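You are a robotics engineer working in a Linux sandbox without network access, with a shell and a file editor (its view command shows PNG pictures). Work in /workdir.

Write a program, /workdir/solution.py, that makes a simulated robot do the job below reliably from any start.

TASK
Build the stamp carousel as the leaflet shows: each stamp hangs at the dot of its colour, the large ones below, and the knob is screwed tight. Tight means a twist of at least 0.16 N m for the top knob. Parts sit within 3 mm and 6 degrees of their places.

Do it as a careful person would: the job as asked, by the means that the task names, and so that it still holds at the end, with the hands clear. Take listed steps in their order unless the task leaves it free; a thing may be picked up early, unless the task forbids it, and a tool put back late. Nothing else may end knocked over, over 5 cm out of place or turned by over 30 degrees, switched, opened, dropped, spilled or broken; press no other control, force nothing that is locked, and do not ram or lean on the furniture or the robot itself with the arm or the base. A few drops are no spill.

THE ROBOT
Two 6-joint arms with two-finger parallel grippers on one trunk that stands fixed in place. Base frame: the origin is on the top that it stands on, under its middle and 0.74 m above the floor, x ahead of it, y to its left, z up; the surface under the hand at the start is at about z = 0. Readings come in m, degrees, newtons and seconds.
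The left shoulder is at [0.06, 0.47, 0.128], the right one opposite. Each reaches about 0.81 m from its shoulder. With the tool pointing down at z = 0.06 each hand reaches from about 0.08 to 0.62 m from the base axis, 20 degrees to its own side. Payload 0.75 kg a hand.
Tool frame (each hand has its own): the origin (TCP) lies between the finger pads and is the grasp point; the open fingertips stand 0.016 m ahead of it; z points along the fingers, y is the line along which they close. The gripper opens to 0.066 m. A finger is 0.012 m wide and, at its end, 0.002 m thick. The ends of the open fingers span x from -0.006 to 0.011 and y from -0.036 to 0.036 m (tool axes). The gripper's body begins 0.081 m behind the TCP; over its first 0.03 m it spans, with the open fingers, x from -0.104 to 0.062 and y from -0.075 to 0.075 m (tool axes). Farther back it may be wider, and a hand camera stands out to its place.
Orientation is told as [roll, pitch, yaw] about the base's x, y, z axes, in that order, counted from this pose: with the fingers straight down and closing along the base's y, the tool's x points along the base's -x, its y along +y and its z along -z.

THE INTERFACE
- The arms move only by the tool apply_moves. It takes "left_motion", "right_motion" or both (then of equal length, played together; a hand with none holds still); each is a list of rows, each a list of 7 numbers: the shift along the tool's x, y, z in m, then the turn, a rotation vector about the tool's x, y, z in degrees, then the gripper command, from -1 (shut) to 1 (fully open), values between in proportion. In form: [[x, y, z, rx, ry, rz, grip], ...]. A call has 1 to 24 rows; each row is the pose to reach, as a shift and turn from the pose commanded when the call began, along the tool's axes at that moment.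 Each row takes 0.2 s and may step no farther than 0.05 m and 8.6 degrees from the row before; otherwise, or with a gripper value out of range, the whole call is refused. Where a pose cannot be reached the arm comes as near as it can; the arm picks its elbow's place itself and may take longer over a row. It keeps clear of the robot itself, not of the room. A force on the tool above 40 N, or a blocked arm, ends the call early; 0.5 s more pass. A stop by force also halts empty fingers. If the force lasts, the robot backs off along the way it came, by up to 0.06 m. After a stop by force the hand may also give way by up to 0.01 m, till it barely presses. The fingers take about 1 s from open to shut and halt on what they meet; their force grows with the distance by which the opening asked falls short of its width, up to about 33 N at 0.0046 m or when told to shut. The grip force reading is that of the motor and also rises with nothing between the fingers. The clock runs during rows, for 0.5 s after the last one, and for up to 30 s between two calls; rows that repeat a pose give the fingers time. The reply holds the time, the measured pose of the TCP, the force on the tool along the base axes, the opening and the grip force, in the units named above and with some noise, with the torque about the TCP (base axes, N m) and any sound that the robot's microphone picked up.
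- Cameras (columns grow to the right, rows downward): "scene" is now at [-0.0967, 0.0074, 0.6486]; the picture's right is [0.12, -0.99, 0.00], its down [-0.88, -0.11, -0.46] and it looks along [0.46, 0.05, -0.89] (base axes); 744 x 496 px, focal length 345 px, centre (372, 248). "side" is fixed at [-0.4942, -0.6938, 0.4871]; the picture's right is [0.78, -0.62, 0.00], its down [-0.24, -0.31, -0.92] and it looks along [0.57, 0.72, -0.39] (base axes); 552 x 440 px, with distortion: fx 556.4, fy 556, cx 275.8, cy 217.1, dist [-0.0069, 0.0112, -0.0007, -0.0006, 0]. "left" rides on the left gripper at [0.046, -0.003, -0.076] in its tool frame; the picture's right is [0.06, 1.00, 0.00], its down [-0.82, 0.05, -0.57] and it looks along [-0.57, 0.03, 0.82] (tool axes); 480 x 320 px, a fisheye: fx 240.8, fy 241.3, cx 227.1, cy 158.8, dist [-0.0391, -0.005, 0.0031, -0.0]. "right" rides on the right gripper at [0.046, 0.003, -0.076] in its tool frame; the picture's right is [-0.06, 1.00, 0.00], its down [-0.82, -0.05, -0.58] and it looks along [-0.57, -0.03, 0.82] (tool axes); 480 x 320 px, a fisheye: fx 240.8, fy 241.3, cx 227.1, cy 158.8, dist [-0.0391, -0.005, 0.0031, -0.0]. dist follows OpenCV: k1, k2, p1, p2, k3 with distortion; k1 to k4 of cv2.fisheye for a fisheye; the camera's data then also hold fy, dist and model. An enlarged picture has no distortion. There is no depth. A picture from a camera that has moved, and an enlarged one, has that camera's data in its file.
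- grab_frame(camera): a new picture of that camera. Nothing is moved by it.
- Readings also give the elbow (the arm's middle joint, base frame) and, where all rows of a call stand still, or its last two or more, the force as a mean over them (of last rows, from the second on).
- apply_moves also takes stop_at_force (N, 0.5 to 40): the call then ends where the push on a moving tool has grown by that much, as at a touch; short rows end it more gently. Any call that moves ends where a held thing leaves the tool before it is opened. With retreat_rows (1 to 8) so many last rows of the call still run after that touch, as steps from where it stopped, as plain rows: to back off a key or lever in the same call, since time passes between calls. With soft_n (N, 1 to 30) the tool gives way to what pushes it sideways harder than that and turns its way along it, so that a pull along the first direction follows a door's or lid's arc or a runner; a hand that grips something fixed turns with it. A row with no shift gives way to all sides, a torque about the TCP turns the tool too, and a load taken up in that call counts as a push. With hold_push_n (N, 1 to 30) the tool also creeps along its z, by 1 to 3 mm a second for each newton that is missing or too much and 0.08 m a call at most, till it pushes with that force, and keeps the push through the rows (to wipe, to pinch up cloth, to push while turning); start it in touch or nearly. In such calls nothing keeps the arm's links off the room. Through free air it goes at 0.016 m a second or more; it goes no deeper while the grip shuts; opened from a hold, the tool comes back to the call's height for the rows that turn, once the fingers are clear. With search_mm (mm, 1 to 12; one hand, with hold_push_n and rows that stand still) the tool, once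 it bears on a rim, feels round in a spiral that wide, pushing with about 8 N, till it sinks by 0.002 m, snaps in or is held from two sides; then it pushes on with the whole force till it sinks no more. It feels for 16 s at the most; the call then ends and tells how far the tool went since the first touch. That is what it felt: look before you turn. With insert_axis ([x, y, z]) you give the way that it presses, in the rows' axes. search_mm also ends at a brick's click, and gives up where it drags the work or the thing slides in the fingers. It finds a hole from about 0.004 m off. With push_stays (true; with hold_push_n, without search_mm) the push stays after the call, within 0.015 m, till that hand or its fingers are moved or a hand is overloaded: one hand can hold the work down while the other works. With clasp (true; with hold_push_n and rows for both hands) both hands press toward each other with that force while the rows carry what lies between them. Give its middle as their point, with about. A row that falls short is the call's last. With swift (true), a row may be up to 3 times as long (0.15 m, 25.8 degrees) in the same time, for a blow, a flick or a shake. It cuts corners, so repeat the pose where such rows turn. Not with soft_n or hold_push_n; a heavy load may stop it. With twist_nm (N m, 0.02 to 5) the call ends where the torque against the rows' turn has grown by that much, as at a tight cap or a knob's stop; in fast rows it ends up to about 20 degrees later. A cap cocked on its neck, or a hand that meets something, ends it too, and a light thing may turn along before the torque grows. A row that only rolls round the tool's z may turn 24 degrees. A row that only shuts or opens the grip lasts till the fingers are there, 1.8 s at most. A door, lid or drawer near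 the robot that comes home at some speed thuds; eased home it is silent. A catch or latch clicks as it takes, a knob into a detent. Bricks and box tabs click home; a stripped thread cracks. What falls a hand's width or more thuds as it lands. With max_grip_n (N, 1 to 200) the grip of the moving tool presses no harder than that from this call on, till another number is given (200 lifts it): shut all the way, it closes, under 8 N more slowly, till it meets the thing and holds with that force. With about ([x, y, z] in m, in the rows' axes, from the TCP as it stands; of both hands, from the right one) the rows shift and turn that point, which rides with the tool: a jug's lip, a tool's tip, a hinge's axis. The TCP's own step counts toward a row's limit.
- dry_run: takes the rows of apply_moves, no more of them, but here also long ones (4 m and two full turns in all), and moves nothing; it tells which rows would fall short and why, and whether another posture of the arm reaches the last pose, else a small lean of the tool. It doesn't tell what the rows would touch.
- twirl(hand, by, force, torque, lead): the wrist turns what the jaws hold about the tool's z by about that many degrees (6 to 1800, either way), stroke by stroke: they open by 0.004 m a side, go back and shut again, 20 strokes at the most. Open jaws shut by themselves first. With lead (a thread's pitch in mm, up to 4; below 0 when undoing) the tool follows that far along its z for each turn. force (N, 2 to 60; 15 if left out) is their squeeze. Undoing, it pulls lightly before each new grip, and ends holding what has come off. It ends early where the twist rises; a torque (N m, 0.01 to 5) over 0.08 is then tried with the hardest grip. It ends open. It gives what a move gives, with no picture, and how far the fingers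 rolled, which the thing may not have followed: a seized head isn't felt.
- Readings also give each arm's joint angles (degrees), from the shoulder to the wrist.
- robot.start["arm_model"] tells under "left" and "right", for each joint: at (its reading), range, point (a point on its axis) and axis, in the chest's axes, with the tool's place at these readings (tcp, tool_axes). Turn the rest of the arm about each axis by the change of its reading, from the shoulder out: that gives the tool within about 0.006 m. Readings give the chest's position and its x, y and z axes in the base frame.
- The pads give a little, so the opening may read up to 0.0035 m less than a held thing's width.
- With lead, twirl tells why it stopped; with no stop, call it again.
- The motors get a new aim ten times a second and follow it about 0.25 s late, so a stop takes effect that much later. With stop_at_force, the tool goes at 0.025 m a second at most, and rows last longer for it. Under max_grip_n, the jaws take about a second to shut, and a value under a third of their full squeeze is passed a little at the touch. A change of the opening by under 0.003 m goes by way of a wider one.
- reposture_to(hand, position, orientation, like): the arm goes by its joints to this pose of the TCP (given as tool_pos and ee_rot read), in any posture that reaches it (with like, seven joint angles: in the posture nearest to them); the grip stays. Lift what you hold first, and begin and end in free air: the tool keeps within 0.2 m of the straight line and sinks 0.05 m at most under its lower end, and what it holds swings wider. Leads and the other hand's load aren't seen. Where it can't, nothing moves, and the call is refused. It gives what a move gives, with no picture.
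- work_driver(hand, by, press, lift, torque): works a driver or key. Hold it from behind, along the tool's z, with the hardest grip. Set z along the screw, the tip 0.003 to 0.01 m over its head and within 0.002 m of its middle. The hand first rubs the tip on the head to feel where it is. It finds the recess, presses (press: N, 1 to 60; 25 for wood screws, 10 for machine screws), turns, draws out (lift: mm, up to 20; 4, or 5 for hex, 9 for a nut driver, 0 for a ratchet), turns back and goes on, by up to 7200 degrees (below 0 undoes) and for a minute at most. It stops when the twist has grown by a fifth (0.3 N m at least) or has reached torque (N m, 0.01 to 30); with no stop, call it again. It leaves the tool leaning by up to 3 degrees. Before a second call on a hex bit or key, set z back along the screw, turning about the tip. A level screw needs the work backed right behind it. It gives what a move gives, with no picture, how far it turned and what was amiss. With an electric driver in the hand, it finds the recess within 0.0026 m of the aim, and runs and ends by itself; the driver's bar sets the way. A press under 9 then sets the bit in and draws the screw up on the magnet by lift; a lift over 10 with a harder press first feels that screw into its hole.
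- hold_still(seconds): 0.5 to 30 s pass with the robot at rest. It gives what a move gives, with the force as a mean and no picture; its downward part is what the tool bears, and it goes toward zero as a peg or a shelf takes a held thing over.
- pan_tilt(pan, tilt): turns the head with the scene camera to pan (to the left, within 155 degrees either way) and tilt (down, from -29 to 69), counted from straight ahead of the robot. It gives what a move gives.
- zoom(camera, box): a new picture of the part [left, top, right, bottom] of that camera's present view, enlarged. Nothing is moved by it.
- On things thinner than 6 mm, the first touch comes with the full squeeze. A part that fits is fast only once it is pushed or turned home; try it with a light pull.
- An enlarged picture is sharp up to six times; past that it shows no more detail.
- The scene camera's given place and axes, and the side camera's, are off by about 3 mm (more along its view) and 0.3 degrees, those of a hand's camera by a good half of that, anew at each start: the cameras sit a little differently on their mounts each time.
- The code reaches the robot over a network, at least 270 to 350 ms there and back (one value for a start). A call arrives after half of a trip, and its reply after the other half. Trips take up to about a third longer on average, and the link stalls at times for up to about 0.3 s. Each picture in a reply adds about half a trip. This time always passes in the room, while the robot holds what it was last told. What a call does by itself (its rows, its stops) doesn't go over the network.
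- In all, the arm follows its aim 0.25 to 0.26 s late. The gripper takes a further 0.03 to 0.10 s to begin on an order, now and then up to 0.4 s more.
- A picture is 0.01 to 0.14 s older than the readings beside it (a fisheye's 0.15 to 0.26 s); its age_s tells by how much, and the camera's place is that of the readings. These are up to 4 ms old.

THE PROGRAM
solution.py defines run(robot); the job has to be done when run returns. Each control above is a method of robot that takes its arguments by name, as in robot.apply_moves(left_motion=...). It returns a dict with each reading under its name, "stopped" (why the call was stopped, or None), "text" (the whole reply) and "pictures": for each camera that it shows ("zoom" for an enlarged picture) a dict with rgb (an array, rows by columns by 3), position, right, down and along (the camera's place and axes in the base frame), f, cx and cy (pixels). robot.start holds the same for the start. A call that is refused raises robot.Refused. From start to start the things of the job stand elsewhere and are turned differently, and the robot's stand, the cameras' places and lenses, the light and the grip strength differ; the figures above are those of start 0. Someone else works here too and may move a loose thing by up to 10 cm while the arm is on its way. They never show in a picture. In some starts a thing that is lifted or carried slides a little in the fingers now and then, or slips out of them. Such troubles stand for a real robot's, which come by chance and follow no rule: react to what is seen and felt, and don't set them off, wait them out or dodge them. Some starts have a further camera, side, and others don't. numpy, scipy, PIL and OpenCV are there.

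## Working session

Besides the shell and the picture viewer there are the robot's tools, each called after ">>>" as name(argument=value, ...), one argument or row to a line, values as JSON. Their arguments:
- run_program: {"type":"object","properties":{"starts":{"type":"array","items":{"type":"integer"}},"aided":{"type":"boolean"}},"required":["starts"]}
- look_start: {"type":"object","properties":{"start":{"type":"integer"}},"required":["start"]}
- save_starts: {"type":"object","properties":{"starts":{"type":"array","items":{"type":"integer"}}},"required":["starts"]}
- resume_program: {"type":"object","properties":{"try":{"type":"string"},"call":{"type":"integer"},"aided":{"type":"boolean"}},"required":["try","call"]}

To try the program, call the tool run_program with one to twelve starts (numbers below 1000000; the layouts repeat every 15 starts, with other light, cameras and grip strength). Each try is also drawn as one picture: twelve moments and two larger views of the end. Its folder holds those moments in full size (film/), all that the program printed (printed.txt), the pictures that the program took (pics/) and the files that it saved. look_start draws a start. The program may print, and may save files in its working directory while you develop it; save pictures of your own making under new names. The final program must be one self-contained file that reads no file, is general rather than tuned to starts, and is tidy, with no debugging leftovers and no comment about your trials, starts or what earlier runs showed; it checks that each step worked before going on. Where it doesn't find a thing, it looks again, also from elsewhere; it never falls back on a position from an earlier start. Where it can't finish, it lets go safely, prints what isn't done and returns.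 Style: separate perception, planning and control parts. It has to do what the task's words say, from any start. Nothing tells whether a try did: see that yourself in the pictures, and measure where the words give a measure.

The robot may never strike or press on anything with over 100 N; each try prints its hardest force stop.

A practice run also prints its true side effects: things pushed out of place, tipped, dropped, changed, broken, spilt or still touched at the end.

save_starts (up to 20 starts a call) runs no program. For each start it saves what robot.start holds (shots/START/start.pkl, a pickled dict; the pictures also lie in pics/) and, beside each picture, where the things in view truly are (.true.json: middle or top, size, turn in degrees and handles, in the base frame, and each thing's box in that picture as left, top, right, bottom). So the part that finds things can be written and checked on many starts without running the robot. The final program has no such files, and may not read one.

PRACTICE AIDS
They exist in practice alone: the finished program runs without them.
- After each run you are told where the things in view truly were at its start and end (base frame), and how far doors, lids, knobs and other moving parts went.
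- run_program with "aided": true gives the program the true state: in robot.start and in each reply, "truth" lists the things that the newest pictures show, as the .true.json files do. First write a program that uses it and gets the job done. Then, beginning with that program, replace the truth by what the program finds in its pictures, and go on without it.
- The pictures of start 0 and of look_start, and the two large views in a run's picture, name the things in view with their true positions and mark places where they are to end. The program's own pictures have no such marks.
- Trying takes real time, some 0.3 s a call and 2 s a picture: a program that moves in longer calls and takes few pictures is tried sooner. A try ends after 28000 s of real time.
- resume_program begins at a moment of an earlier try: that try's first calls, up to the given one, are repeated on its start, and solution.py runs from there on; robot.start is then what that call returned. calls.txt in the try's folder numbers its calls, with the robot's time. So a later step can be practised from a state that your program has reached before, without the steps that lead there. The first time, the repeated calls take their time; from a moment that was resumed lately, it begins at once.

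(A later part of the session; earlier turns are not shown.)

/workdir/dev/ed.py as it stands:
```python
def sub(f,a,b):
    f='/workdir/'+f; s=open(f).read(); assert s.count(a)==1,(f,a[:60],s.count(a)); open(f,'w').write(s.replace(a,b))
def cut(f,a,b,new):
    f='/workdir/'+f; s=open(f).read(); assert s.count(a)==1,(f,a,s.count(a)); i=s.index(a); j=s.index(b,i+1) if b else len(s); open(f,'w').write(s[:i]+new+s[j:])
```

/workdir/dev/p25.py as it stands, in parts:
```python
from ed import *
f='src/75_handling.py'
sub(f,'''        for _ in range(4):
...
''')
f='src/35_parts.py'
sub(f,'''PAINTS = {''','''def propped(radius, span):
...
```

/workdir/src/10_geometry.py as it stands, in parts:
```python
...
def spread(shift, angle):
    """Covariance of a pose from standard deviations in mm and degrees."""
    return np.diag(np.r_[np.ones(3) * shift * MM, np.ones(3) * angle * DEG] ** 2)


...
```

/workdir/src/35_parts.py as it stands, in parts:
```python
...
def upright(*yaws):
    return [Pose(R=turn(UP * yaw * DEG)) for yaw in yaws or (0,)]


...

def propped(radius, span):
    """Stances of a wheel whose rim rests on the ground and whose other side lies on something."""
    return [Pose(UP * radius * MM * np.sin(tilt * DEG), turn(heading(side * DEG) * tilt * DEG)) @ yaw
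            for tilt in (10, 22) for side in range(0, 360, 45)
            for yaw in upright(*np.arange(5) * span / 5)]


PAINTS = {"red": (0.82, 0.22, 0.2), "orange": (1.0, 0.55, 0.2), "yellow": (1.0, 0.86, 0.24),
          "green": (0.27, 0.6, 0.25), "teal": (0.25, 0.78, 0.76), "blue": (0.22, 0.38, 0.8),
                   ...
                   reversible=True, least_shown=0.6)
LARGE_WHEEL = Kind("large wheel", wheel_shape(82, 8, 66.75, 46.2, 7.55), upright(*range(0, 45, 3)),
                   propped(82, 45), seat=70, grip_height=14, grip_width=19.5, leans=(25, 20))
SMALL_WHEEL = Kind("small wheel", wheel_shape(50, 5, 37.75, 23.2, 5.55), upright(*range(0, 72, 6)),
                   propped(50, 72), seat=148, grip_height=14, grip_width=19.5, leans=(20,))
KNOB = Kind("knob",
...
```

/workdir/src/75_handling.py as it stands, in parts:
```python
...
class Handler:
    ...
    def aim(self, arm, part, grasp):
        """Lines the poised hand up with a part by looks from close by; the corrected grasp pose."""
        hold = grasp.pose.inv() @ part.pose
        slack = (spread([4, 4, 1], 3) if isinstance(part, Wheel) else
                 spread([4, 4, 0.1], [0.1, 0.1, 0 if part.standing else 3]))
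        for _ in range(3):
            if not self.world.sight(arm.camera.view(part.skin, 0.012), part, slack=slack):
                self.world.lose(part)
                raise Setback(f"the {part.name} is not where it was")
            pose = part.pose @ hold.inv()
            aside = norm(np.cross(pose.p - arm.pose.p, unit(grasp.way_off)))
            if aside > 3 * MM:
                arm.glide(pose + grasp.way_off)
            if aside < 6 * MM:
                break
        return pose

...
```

```bash
cd /workdir; cat src/80_steps.py; cat dev/e8.py dev/hook.py
```

```text
# =============================================================================
# Control: the steps of the leaflet
# =============================================================================


class Threader:
    """Puts sleeves, wheels and the knob over the post."""

    OVERLAP = 7.5 * MM

    def __init__(self, handler):
        self.handler, self.world, self.foot = handler, handler.world, handler.world.foot
        self.arm = self.part = self.towards = self.aside = None

    def at(self, height, aside=(0, 0, 0)):
        """The tool's pose that has the held part on the post's line at a height."""
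        return carrying(self.part.local, Pose(self.foot.pose(UP * height) + aside), self.towards)

    def look(self):
        """Sees the held part and the post's tip from the hand and from the head."""
        world, tip = self.world, self.foot.pose(UP * POST_TOP)
        view = self.arm.camera.view([tip + UP * 0.045, tip - UP * 0.02], 0.025)
        self.handler.check_load(self.arm, view)
        seen = world.sight(view, self.foot, slack=spread([2, 2, 0], 0))
        if world.small_wheel.fitted:
            seen = world.sight_wheel(view, world.small_wheel) or seen
        else:
            world.sight(world.overhead.view(self.part.skin, 0.01), self.part)
        if not seen and not isinstance(self.part, Wheel):
            raise Setback(f"the post does not show under the {self.part.name}")

    def start(self, part):
        """Gets a part's bore over the post's tip."""
        handler, world, foot = self.handler, self.world, self.foot
        arm = handler.fetch(part, foot.pose(UP * (POST_TOP + 0.008)), handler.arms.values())
        self.arm, self.part = arm, part
        foot.loosen(spread([1, 1, 0], 0))
        world.sight(world.overhead.view(foot.skin, 0.005), foot, slack=spread([5, 5, 0], 0))
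        self.towards = Planner(world, arm.hand, load=part, ignoring=[foot]).best_facing(
            Pose(foot.pose(UP * (POST_TOP + 0.01))))[1]
        arm.travel(self.at(POST_TOP + 0.022))
        self.check_load()
        for _ in range(2):
            arm.glide(self.at(POST_TOP + 0.007))
            for _ in range(2):
                self.look()
                arm.settle(self.at(POST_TOP + 0.006), part.local.p, 1.0, 2, tries=2)
            with arm.leaving_by(self.way_up):
                if self.feel_in():
                    return
            arm.glide(*self.way_up())
        raise Setback(f"the {part.name} does not go over the post")

    def feel_in(self):
        """Comes down on the tip and rubs round in a spiral till the part sinks; whether it did."""
        spiral = [(0.8 + 0.11 * a) * MM * heading(a) for a in np.arange(27) * 40 * DEG]
        for asides in [[np.zeros(3)], *itertools.batched(spiral, 3)]:
            self.arm.glide(*(self.at(POST_TOP - self.OVERLAP, a) for a in asides), pace=0.003)
            self.aside = np.mean(asides, axis=0)
            if self.started:
                self.check_load()
                break
        return self.started

    @property
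    def started(self):
        bottom = self.foot.pose.inv()(self.part.pose.p)
        return bottom[2] < POST_TOP - 4 * MM and norm(bottom[:2]) < 5 * MM

    def check_load(self):
        self.handler.check_load(self.arm, self.arm.camera.view(self.part.skin, 0.01))

    def way_up(self):
        return [self.arm.pose + UP * max(POST_TOP + 0.015 - self.part.pose.p[2], 0.01)]

    def thread(self, part):
        """Leads a sleeve or wheel down the post in a light grip, and sees that it is seated."""
        world, foot = self.world, self.foot
        self.start(part)
        arm = self.arm
        clearance = Planner(world, arm.hand, opening_for(arm.girth), ignoring=[part], margin=0.003)
        heights = np.arange(part.kind.seat + 3, 160, 3) * MM
        lowest = max([heights[0]] + [h + 3 * MM for h in heights
                                     if clearance.cost(self.at(h)) > UNFIT])
        with arm.leaving_by(self.way_up):
            arm.grip(0, LIGHT_GRIP)
            self.lower(lowest)
        seat = Pose(UP * part.kind.seat * MM, turn(UP * (part.pose.yaw - foot.pose.yaw)))
        part.place(foot, seat, spread(0.2, [0.4, 0.4, 4 * isinstance(part, Wheel)]))
        arm.release()
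        back = -unit(flat(arm.pose.axis))
        arm.glide(arm.pose + 0.02 * back + UP * 0.01, arm.pose + 0.05 * back + UP * 0.035,
                  pace=0.012)
        self.handler.park()
        if not world.sight(world.overhead.view(part.skin, 0.01), part, least=0.45):
            world.lose(part)
            raise Setback(f"the {part.name} does not show on its seat")

    def stand_knob(self):
        """Leaves the knob standing on the start of its thread."""
        knob = self.world.knob
        self.start(knob)
        knob.place(self.foot, Pose(UP * KNOB.seat * MM), spread([0.4, 0.4, 1.5], [1, 1, 0]))
        self.arm.release()
        self.arm.glide(self.arm.pose + HOVER)

    def lower(self, lowest):
        """Goes down in short stretches, feeling sideways where the part catches."""
        catches = 0
        while (height := self.part.pose.p[2]) > lowest + 5 * MM:
            if catches > 6:
                self.arm.grip(0, FIRM_GRIP)
                raise Setback(f"the {self.part.name} sticks on the post")
            stretch = 0.007 if catches else 0.012 if height > 0.16 else 0.03
            feeler = 2 * MM * heading(2.5 * catches) * (catches > 0)
            goal = max(lowest, height - stretch)
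            self.arm.glide(self.at(goal, self.aside + feeler), pace=0.005)
            if height > 0.16:
                self.check_load()
            catches = catches + 1 if self.part.pose.p[2] > goal + 3.5 * MM else 0


class Hanger:
    """Hangs the stamps of one wheel."""

    def __init__(self, handler, wheel):
        self.handler, self.world, self.wheel = handler, handler.world, wheel
        self.arm = handler.stamp_arm
        self.plan = Hanging(self.world, self.arm.hand, wheel)
        self.stamp = self.towards = None

    def at(self, *where):
        return carrying(self.stamp.local, self.plan.place(*where), self.towards)

    def look(self):
        """Sees the held stamp and the wheel in one picture."""
        view = self.arm.camera.view([self.wheel.pose.p, *self.stamp.skin], 0.025)
        if self.stamp.held:
            self.handler.check_load(self.arm, view)
        if not self.world.sight_wheel(view, self.wheel):
            raise Setback(f"the {self.wheel.name} does not stand as expected")
        return view

    def way_out(self):
        if not self.stamp.held:
            return [self.arm.pose + HOVER]
        angle = wrap(bearing(self.stamp.pose.p - self.wheel.pose.p) - self.plan.station)
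        return [self.at(angle, self.wheel.plate.seat + 2 * MM), self.at(angle, self.plan.outside)]

    def due(self, but=None):
        """The stamps to deal with next: those in hand come first, toppled and lost ones last."""
        def rank(s):
            ready = s.loose and self.plan.reachable(s)
            return [s.held, s.fitted, ready and s.standing, ready, True].index(True)

        undone = [s for s in self.wheel.stamps if s is not but and not self.wheel.holds(s)]
        return [s for s in undone if rank(s) == min(map(rank, undone))]

    def choose(self):
        """The stamp to hang or to set straight; or one to turn the wheel by, and one to bring."""
        if not any(stamp.held or stamp.fitted for stamp in self.due()):
            self.handler.take_stock([stamp for wheel in self.world.wheels
                                     for stamp in wheel.stamps if stamp.loose])
            self.handler.find(*(list(filter(self.plan.reachable, self.due())) or self.due()))
        cost, stamp = self.plan.next_stamp(self.due())
        if cost < UNFIT:
            return [stamp]
        if stamp.held:
            self.handler.set_down(self.handler.arms[stamp.parent.hand])
        if not (cranking := self.plan.cranking(stamp)):
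            raise Setback(f"the slot of the {stamp.name} cannot be reached")
        return cranking

    def hang_next(self):
        handler, arm, plan, wheel = self.handler, self.arm, self.plan, self.wheel
        stamp, *later = self.choose()
        self.stamp = stamp
        in_slot = stamp.fitted
        if in_slot:
            way = plan_grasp(self.world, [arm.hand], stamp, stamp.kind.leans)
            if not way:
                raise Setback(f"the {stamp.name} cannot be taken on the wheel")
            handler.take(arm, stamp, way[1], lift=6 * MM)
        else:
            handler.fetch(stamp, plan.place(0, plan.outside, 0.05).p, [arm])
        seat, entry = wheel.plate.seat, plan.angle(stamp)
        release = plan.release_angle(stamp, later or self.due(but=stamp))
        planner = Planner(self.world, arm.hand, load=stamp, ignoring=[wheel, *wheel.stamps])
        self.towards = planner.best_facing(
            plan.place(release, seat, 0), plan.place((entry + release) / 2, seat),
            plan.place(entry, seat), plan.place(entry, seat if in_slot else plan.outside))[1]
        if not in_slot:
            self.line_up()
        with arm.leaving_by(self.way_out):
            self.slide_home(release)
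        self.let_go()

    def line_up(self):
        """Brings the stamp's neck before the mouth of its slot."""
        arm, plan, stamp = self.arm, self.plan, self.stamp
        arm.travel(self.at(plan.angle(stamp), plan.outside))
        self.look()
        mouth = self.at(plan.angle(stamp), self.wheel.plate.radius + 7 * MM)
        arm.glide(mouth)
        arm.settle(mouth, stamp.local(UP * 0.024), 1.5, 2)

    def slide_home(self, release):
        """Slides the neck in over the lips, turns the wheel with it, and lowers the head."""
        arm, plan, stamp, seat = self.arm, self.plan, self.stamp, self.wheel.plate.seat
        entry = plan.angle(stamp)
        arm.glide(*(self.at(angle, seat + 2.5 * MM) for angle in np.linspace(entry, release, 9)),
                  self.at(release, seat + 0.8 * MM, 6 * MM), pace=0.006)
        self.wheel.spin(release - entry)
        self.look()
        if norm(stamp.misfit[:2]) > 7 * MM:
            raise Setback(f"the {stamp.name} has not gone into its slot")
        release = plan.angle(stamp)
        arm.settle(self.at(release, seat + 0.5 * MM, 5 * MM), stamp.local(UP * HEAD_BOTTOM), 0.9, 2)
        arm.glide(self.at(release, seat + 0.5 * MM, 0), pace=0.003)

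    def let_go(self):
        arm, stamp = self.arm, self.stamp
        stamp.attach(self.wheel)
        stamp.loosen(stamp.sway(1, 1.5))
        arm.release()
        arm.glide(arm.pose + UP * 0.028, pace=0.012)
        if not self.world.sight(self.look(), stamp, slack=stamp.sway(2, 5), least=0.5):
            self.world.lose(stamp)
        if not self.wheel.holds(stamp):
            raise Setback(f"the {stamp.name} does not hang right")


class Tightener:
    """Screws down the knob that stands on the post."""

    STROKE = 160
    HOME = 171.2 * MM
    TWIST = 0.3

    def __init__(self, handler):
        self.handler, self.world, self.knob = handler, handler.world, handler.world.knob
        self.arm = handler.nearest_arm(self.knob.handle)
        self.drags = []

    def round_knob(self, R):
        """The tool's pose, with axes near R, that is in line with the post and about the knob."""
        R = turn(swing(R[:, 2], -UP)) @ R
        return Pose(self.knob.handle - R @ KNOB.pad, R)

    def look(self):
        """Sees the knob, against the small wheel; how high it stands on the post."""
        world, knob = self.world, self.knob
        view = self.arm.camera.view(world.small_wheel.skin, 0.005)
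        world.foot.loosen(spread([1, 1, 0], [0, 0, 2]))
        knob.loosen(spread([0.1, 0.1, 1], 0.2))
        world.sight_wheel(view, world.small_wheel)
        if not world.sight(view, knob, slack=knob.sway(2, 3)):
            world.lose(knob)
            raise Setback("the knob does not show on the post")
        return knob.local.p[2]

    def pull_tight(self):
        """Turns on in small steps with a firm grip while the knob resists; whether it got tight."""
        arm, twists = self.arm, []
        arm.grip(0, FIRM_GRIP + 5)
        while len(twists) < 2 or (np.mean(twists[-2:]) > 0.06 and len(twists) < 24):
            arm.roll(3)
            twists.append(arm.twist - np.median(self.drags))
            if sum(twists[-3:]) / 3 >= self.TWIST:
                return True
        return False

    def run_down(self):
        """Turns the knob in a grip light enough to slip at the end, then pulls it tight."""
        arm, heights = self.arm, []
        for stroke in range(1, 25):
            stalled = stroke % 6 == 0 and heights[-1] > max(heights[-5] - 0.7 * MM, self.HOME)
            if not stalled:
                arm.grip((KNOB.grip_width + 10) * MM)
            arm.roll(-self.STROKE / 2 - arm.tool.q[5] / DEG)
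            self.drags.append(abs(arm.twist))
            heights.append(self.look())
            arm.settle(self.round_knob(arm.pose.R), KNOB.pad, 1.2, 1.5)
            if heights[-1] < self.HOME and self.pull_tight():
                return
            arm.grip(0, LIGHT_GRIP)
            arm.roll(self.STROKE / 2 - arm.tool.q[5] / DEG)
        raise Setback("the knob does not get tight")

    def tighten(self):
        arm, knob = self.arm, self.knob
        axes = leaning(bearing(knob.handle - arm.chain.shoulder), 0)
        self.handler.park(but=arm)
        arm.open_for(KNOB.grip_width * MM)
        arm.travel(self.round_knob(axes) + HOVER)
        self.look()
        try:
            arm.glide(self.round_knob(axes))
            self.run_down()
        finally:
            arm.release()
            arm.glide(arm.pose + HOVER)




def experiment(job):
    rng=np.random.default_rng(int(np.asarray(_S['robot'].start['left_wrist_force']).dot([1e3,1e4,1e5])+_S['robot'].start['left_tool_pos'][0]*1e7)%2**31)
    fate={p.name:(rng.random()<(PROB if 'stamp' in p.name else PROB2),rng.random()) for p in job.world.kit}
    follow=Arm.follow; travel=Arm.travel; flag=[0]
    def tr(self,*a,**k):
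        flag[0]=1
        try: return travel(self,*a,**k)
        finally: flag[0]=0
    def fo(self,path,**k):
        p=self.load
        if flag[0] and p and fate[p.name][0] and len(path)>2:
            n=int(fate[p.name][1]**1.5*len(path)); fate[p.name]=(0,0)
            if n: follow(self,path[:n])
            log('  >> INJECT',p.name,P(p.pose))
            self.robot.apply_moves(**{self.hand+'_motion':[[0,0,0,0,0,0,2*(p.kind.grip_width+8)/66-1]]})
            path=path[n:]
        return follow(self,path,**k)
    Arm.follow=fo; Arm.travel=tr
    job.run()
PROB,PROB2=0.1,0.2


# ---- development hooks
import pickle as _pk, os as _os, time as _time, traceback as _tb, io as _io, base64 as _b64, zlib as _zl
np.set_printoptions(suppress=True,linewidth=200,precision=2)
_S={'n':0,'call':0,'clock':0}
def _rec(*x):
    with open('rec.pkl','ab') as f: _pk.dump(_plain(x),f)
_NAMES={id(v.shape):k for k,v in list(globals().items()) if isinstance(v,Kind)}
_NAMES.update({id(s):'MAST%d'%k for k,(s,p) in enumerate(MAST)})
_NAMES[id(PEG)]='PEG'
_hs=hand_shape
def hand_shape(w):
    s=_hs(w); s._w=w; return s
def _plain(x):
    if isinstance(x,Pose): return {'_':'Pose','p':x.p,'R':x.R}
    if isinstance(x,Shape): return {'_':'Shape','w':x._w} if hasattr(x,'_w') else {'_':'Shape','n':_NAMES.get(id(x))}
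    if isinstance(x,Fingers): return {'_':'Fingers','w':x.sides[0][2,1]*2e-3}
    if isinstance(x,(list,tuple)): return type(x)(_plain(y) for y in x)
    if isinstance(x,dict): return {k:_plain(v) for k,v in x.items()}
    return x
def log(*a):
    with open('log.txt','a') as f: print('[%d %.0fs]'%(_S['call'],_S['clock']),*a,file=f)
def P(p): return '%s tilt %.1f yaw %.1f'%(np.round(p.p*1e3,1),p.tilt/DEG,p.yaw/DEG)
def TR(part):
    T=[t for t in (_S['robot'].truth or []) if part.kind.name in t['name']]
    if not T: return ''
    t=min(T,key=lambda t:norm(t['centre']-part.middle)); d=(part.middle-t['centre'])*1e3
    return 'err %s true tilt %s'%(np.round(d,1),t['tilt']) if norm(d)<25 else 'no truth'
_vi=View.__init__
def _vinit(self,picture,camera=None):
    _vi(self,picture,camera); self._id=picture.get('_id')
View.__init__=_vinit
_fit=fit_pose
def fit_pose(view,things,guess,cov,screens=(),*a,**k):
    t=_time.process_time(); f=_fit(view,things,guess,cov,screens,*a,**k); _S['n']+=1
    _rec('fit',_S['n'],getattr(view,'_id',None),view.pose,list(things),guess,cov,list(screens),f.pose,f.share,a,k)
    s=f.step
    if k.get('tries')!=1: log('      fit',_S['n'],view.camera.name,_NAMES.get(id(things[0][0]),'?'),len(things),'share %.2f n %d'%(f.share,f.support),np.round(s[:3]*1e3,1),np.round(s[3:]/DEG,1),'chi %.0f'%(s@np.linalg.solve(cov,s)),'%.1fs'%(_time.process_time()-t))
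    f._n=_S['n']; return f
class _Robot:
    def __init__(s,r):
        s._r=r; s.start=r.start; s.Refused=r.Refused; s.truth=r.start.get('truth'); _S['robot']=s
        for k,p in r.start.get('pictures',{}).items(): p['_id']='s'+k
        _rec('start',dict(r.start))
    def __getattr__(s,name):
        def f(**kw):
            assert _S['clock']<globals().get('CAP',2200), 'dev cap'
            try: r=getattr(s._r,name)(**kw)
            except s.Refused as e: log('REFUSED',name,e); raise
            _S['call']+=1; _S['clock']=r.get('clock',_S['clock']); s.last=r
            if r.get('truth'): s.truth=r['truth']
            for p in r.get('pictures',{}).values():
                p['_id']=_S['call']; q=dict(p); q['rgb']=cv2.imencode('.jpg',np.asarray(p['rgb']),[1,96,cv2.IMWRITE_JPEG_SAMPLING_FACTOR,cv2.IMWRITE_JPEG_SAMPLING_FACTOR_444])[1].tobytes(); _rec('pic',_S['call'],kw,q)
            _rec('call',_S['call'],name,kw,{k:v for k,v in r.items() if k!='pictures' and 'of its own' not in k})
            odd=[l for l in r['text'].split('\n') if not l.startswith(('clock','left_','right_','chest','head pan','stops so far','hardest','every row')) and 'joints allow' not in l and 'of its own' not in l and l.strip()]
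            if odd and name not in('grab_frame','zoom'): log('  >>',name,' | '.join(odd)[:600])
            return r
        return f
_send=Arm.send
def _send2(self,commands,**o):
    q0=self.tool.q
    try: _send(self,commands,**o)
    finally:
        F=_S['robot'].last.get(self.hand+'_wrist_force')
        _rec('move',_S['call'],self.hand,q0,self.chain.joints(commands[-1]),self.tool.q,self.in_step and not o,self.chain.loads(self.tool.q),self.pose,F,self.tool.width)
Arm.send=_send2
def _wrap(cls,name,after=None,before=None):
    if not hasattr(cls,name): return
    g=getattr(cls,name)
    def f(self,*a,**k):
        if before: before(self,*a,**k)
        c=_S['call']; t=_time.process_time(); r=g(self,*a,**k); _S['dc']=_S['call']-c; _S['dt']=_time.process_time()-t
        if after: after(r,self,*a,**k)
        return r
    setattr(cls,name,f)
def _st(A): return 'F %s w %.1f'%(_S['robot'].last.get(A.hand+'_wrist_force'),A.tool.width*1e3)+(' load %s %s'%(P(A.load.pose),TR(A.load)) if A.load else '')
_wrap(Arm,'settle',lambda r,A,pose,point,*a,**k: _S['dc'] and log('    settle',_S['dc'],np.round((A.pose(point)-pose(point))*1e3,1),'trim',A.trim/DEG))
_wrap(Arm,'glide',lambda r,A,*p,**k: log('    glide miss',np.round((A.pose.p-p[-1].p)*1e3,1),_st(A)))
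_wrap(Arm,'travel',lambda r,A,p,**k: log('    travel',A.hand,np.round(p.p*1e3),'miss',np.round((A.pose.p-p.p)*1e3,1),'q',np.round(A.tool.q/DEG),_st(A)))
_wrap(Arm,'grip',lambda r,A,*a,**k: log('    grip',a,_S['robot'].last.get(A.hand+'_grasp_force'),_st(A)))
def _route(r,p,goal):
    Q=[p.tool.q,*r]; log('    route',[np.round(p.tool.pose_at(q).p*1e3).tolist() for q in r[:2]],'worst',[round(float(p.costs(joint_steps(p.chain,a,b,.011,6*DEG)).max()),1) for a,b in zip(Q,Q[1:])],'%.1fs'%_S['dt'])
_wrap(Planner,'route',_route)
_wrap(World,'enter',lambda r,W,v,part,fit,cov: log('  found',part.name,'fit',fit._n,'%.2f'%W.merit(v,part,fit),P(part.pose),TR(part)))
def _sighted(r,W,v,*parts,**k):
    p=parts[0]
    if len(parts)>1: log('    offsets',v.camera.name,getattr(v.camera.parent,'offsets',np.zeros(1))/DEG)
    elif not r: log('    UNSEEN',p.name,v.camera.name)
    elif isinstance(p.parent,Wheel):
        d=p.local(UP*HEAD_BOTTOM)-UP*HEAD_BOTTOM-p.parent.hook(p); s=p.parent.slot(p); log('    hung',p.name,v.camera.name,'rad/tan/z',np.round(np.array([d@s,d@np.cross(UP,s),d[2]])*1e3,1),'tilt %.1f'%(p.local.tilt/DEG),TR(p))
    elif p.held: log('    held',p.name,v.camera.name,np.round((p.local(UP*p.kind.grip_height*MM)-p.kind.pad)*1e3,1),np.round(p.local.axis[:2]/DEG,1),TR(p))
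    else: log('    seen',p.name,v.camera.name,P(p.pose),TR(p))
_wrap(World,'sight',_sighted)
class _Pk(_pk.Pickler):
    def persistent_id(s,x):
        if isinstance(x,_Robot): return 'robot'
        if x is _S['robot'].Refused: return "_S['robot'].Refused"
        if isinstance(x,type) and globals().get(x.__name__) is x and x.__module__==Pose.__module__: return x.__name__
        if isinstance(x,Kind): return _NAMES[id(x.shape)]
        if isinstance(x,Shape): n=_NAMES[id(x)]; return n if n=='PEG' else 'MAST[%s][0]'%n[4:] if n[:4]=='MAST' else n+'.shape'
        if isinstance(x,Plate): return ('LARGE' if x.slots==8 else 'SMALL')+'_WHEEL.shape.pieces["plate"]'
        if isinstance(x,np.ndarray) and x.ndim==3: return 'None'
class _Un(_pk.Unpickler):
    def persistent_load(s,x): return _S['robot'] if x=='robot' else eval(x)
def _snap(name):
    def f(job,*a,**k):
        b=_io.BytesIO(); _Pk(b).dump(job); _rec('state',_S['call'],_zl.compress(b.getvalue())); log('==',name,*[getattr(x,'name',getattr(x,'hand',x)) for x in a])
    return f
for _n in ('thread','hang_next','inspect','start_knob','recover','tighten','finish'): _wrap(Job,_n,before=_snap(_n))
for _n in ('orient','take','set_down','look_closer','spot_from'): _wrap(Handler,_n,before=lambda s,*a,_n=_n,**k: log('  --',_n,*[getattr(x,'name',getattr(x,'hand','')) for x in a]))
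_wrap(Arm,'roll',lambda r,A,d: log('    roll %.0f twist %.2f'%(d,A.twist),[(t['centre'][:2],t['yaw']) for t in (_S['robot'].truth or [])[:1]]))
_wrap(World,'lose',lambda r,W,p: log('  LOSE',p.name,P(p.pose),TR(p)))
def _sb(self,m): Exception.__init__(self,m); log('SETBACK',m)
Setback.__init__=_sb
_M=[]
_wrap(World,'match',lambda r,W,v,p,*a,**k: _M.append('%s:%d %.2f/%d'%(''.join(w[:2] for w in p.name.split()[:2]),r._n,r.share,r.support)))
_wrap(World,'unseen',lambda r,W,p: log('    stock',*_M),lambda *a: _M.clear())
def _patch(job,R):
    job.troubles=(Setback,R.Refused,ValueError)
    for a in job.handler.arms.values(): a.tool.clock=R.start['clock']; a.__dict__.setdefault('girth',a.load.kind.grip_width*MM if a.load else .02)
def _traced(cls,name):
    g=getattr(cls,name)
    def f(*a,**k):
        try: return g(*a,**k)
        except ValueError: log(_tb.format_exc()); raise
    setattr(cls,name,f)
for _n in ('thread','hang_next','inspect','start_knob','recover','tighten'): _traced(Job,_n)
_traced(Handler,'survey')
_wrap(Handler,'take',before=lambda s,a,p,g,**k: p.standing or log('    grasp w %.1f lean %.0f'%(g.width*1e3,180-g.pose.tilt/DEG)))
def run(robot):
    R=_Robot(robot)
    try:
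        if '_STATE' in globals(): _S['call']=_CALL; job=_Un(_io.BytesIO(_zl.decompress(_b64.b64decode(_STATE)))).load(); _patch(job,R)
        else: job=Job(R)
        globals().get('experiment',Job.run)(job); _snap('end')(job)
    except Exception: log(_tb.format_exc()); print(_tb.format_exc()[-300:])
    log('cpu',_time.process_time())
```

```bash
cd /workdir/dev; cat > p26.py <<'EOF'
from ed import *
cut('35_parts','def propped(radius, span):','PAINTS = {','')
sub('35_parts','''upright(*range(0, 45, 3)),
                   propped(82, 45), seat=70''','''upright(*range(0, 45, 3)),
                   seat=70''')
sub('35_parts','''upright(*range(0, 72, 6)),
                   propped(50, 72), seat=148''','''upright(*range(0, 72, 6)),
                   seat=148''')
sub('75_handling','spread([4, 4, 1], 3) if isinstance(part, Wheel)','spread([4, 4, 2], 3) if isinstance(part, Wheel)')
EOF
cat ed.py; python3 p26.py; cd ..; sed -n 50,70p src/35_parts.py; python3 dev/lint.py; python3 --version
```

```text
def sub(f,a,b):
    f='/workdir/'+f; s=open(f).read(); assert s.count(a)==1,(f,a[:60],s.count(a)); open(f,'w').write(s.replace(a,b))
def cut(f,a,b,new):
    f='/workdir/'+f; s=open(f).read(); assert s.count(a)==1,(f,a,s.count(a)); i=s.index(a); j=s.index(b,i+1) if b else len(s); open(f,'w').write(s[:i]+new+s[j:])

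def upright(*yaws):
    return [Pose(R=turn(UP * yaw * DEG)) for yaw in yaws or (0,)]


def lying(height, dip, span=360):
    """Stances of a round part on its side: its origin at height mm, its top dip degrees down."""
    return [yaw @ Pose(UP * height * MM, turn([0, (90 + dip) * DEG, 0]))
            for yaw in upright(*range(0, span, 12))]


def propped(radius, span):
    """Stances of a wheel whose rim rests on the ground and whose other side lies on something."""
    return [Pose(UP * radius * MM * np.sin(tilt * DEG), turn(heading(side * DEG) * tilt * DEG)) @ yaw
            for tilt in (10, 22) for side in range(0, 360, 45)
            for yaw in upright(*np.arange(5) * span / 5)]


PAINTS = {"red": (0.82, 0.22, 0.2), "orange": (1.0, 0.55, 0.2), "yellow": (1.0, 0.86, 0.24),
          "green": (0.27, 0.6, 0.25), "teal": (0.25, 0.78, 0.76), "blue": (0.22, 0.38, 0.8),
          "purple": (0.52, 0.31, 0.71), "pink": (0.98, 0.6, 0.74), "white": (1.0, 1.0, 1.0),
unused globals set()
attrs not defined ['Refused', 'T', 'all', 'any', 'append', 'apply_moves', 'as_euler', 'as_matrix', 'as_rotvec', 'astype', 'cholesky', 'dry_run', 'from_euler', 'from_matrix', 'fromkeys', 'get', 'grab_frame', 'index', 'items', 'join', 'max', 'mean', 'min', 'norm', 'pan_tilt', 'pop', 'reposture_to', 'reshape', 'round', 'solve', 'sort', 'stop', 'sum', 'svd', 'tolist', 'values', 'zoom']
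defs unused []
long [(464, 101)]
Python 3.13.15Traceback (most recent call last):
  File "/workdir/dev/p26.py", line 2, in <module>
    cut('35_parts','def propped(radius, span):','PAINTS = {','')
    ~~~^^^^^^^^^^^^^^^^^^^^^^^^^^^^^^^^^^^^^^^^^^^^^^^^^^^^^^^^^
  File "/workdir/dev/ed.py", line 4, in cut
    f='/workdir/'+f; s=open(f).read(); assert s.count(a)==1,(f,a,s.count(a)); i=s.index(a); j=s.index(b,i+1) if b else len(s); open(f,'w').write(s[:i]+new+s[j:])
                       ~~~~^^^
FileNotFoundError: [Errno 2] No such file or directory: '/workdir/35_parts'
```

```bash
cd /workdir/dev; sed -i "s/'35_parts'/'src\/35_parts.py'/; s/'75_handling'/'src\/75_handling.py'/" p26.py; python3 p26.py; cd ..; python3 dev/lint.py | tail -2; cp -r src old/src6; ./mk
```

```text
defs unused []
long []
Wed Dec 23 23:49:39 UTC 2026
```

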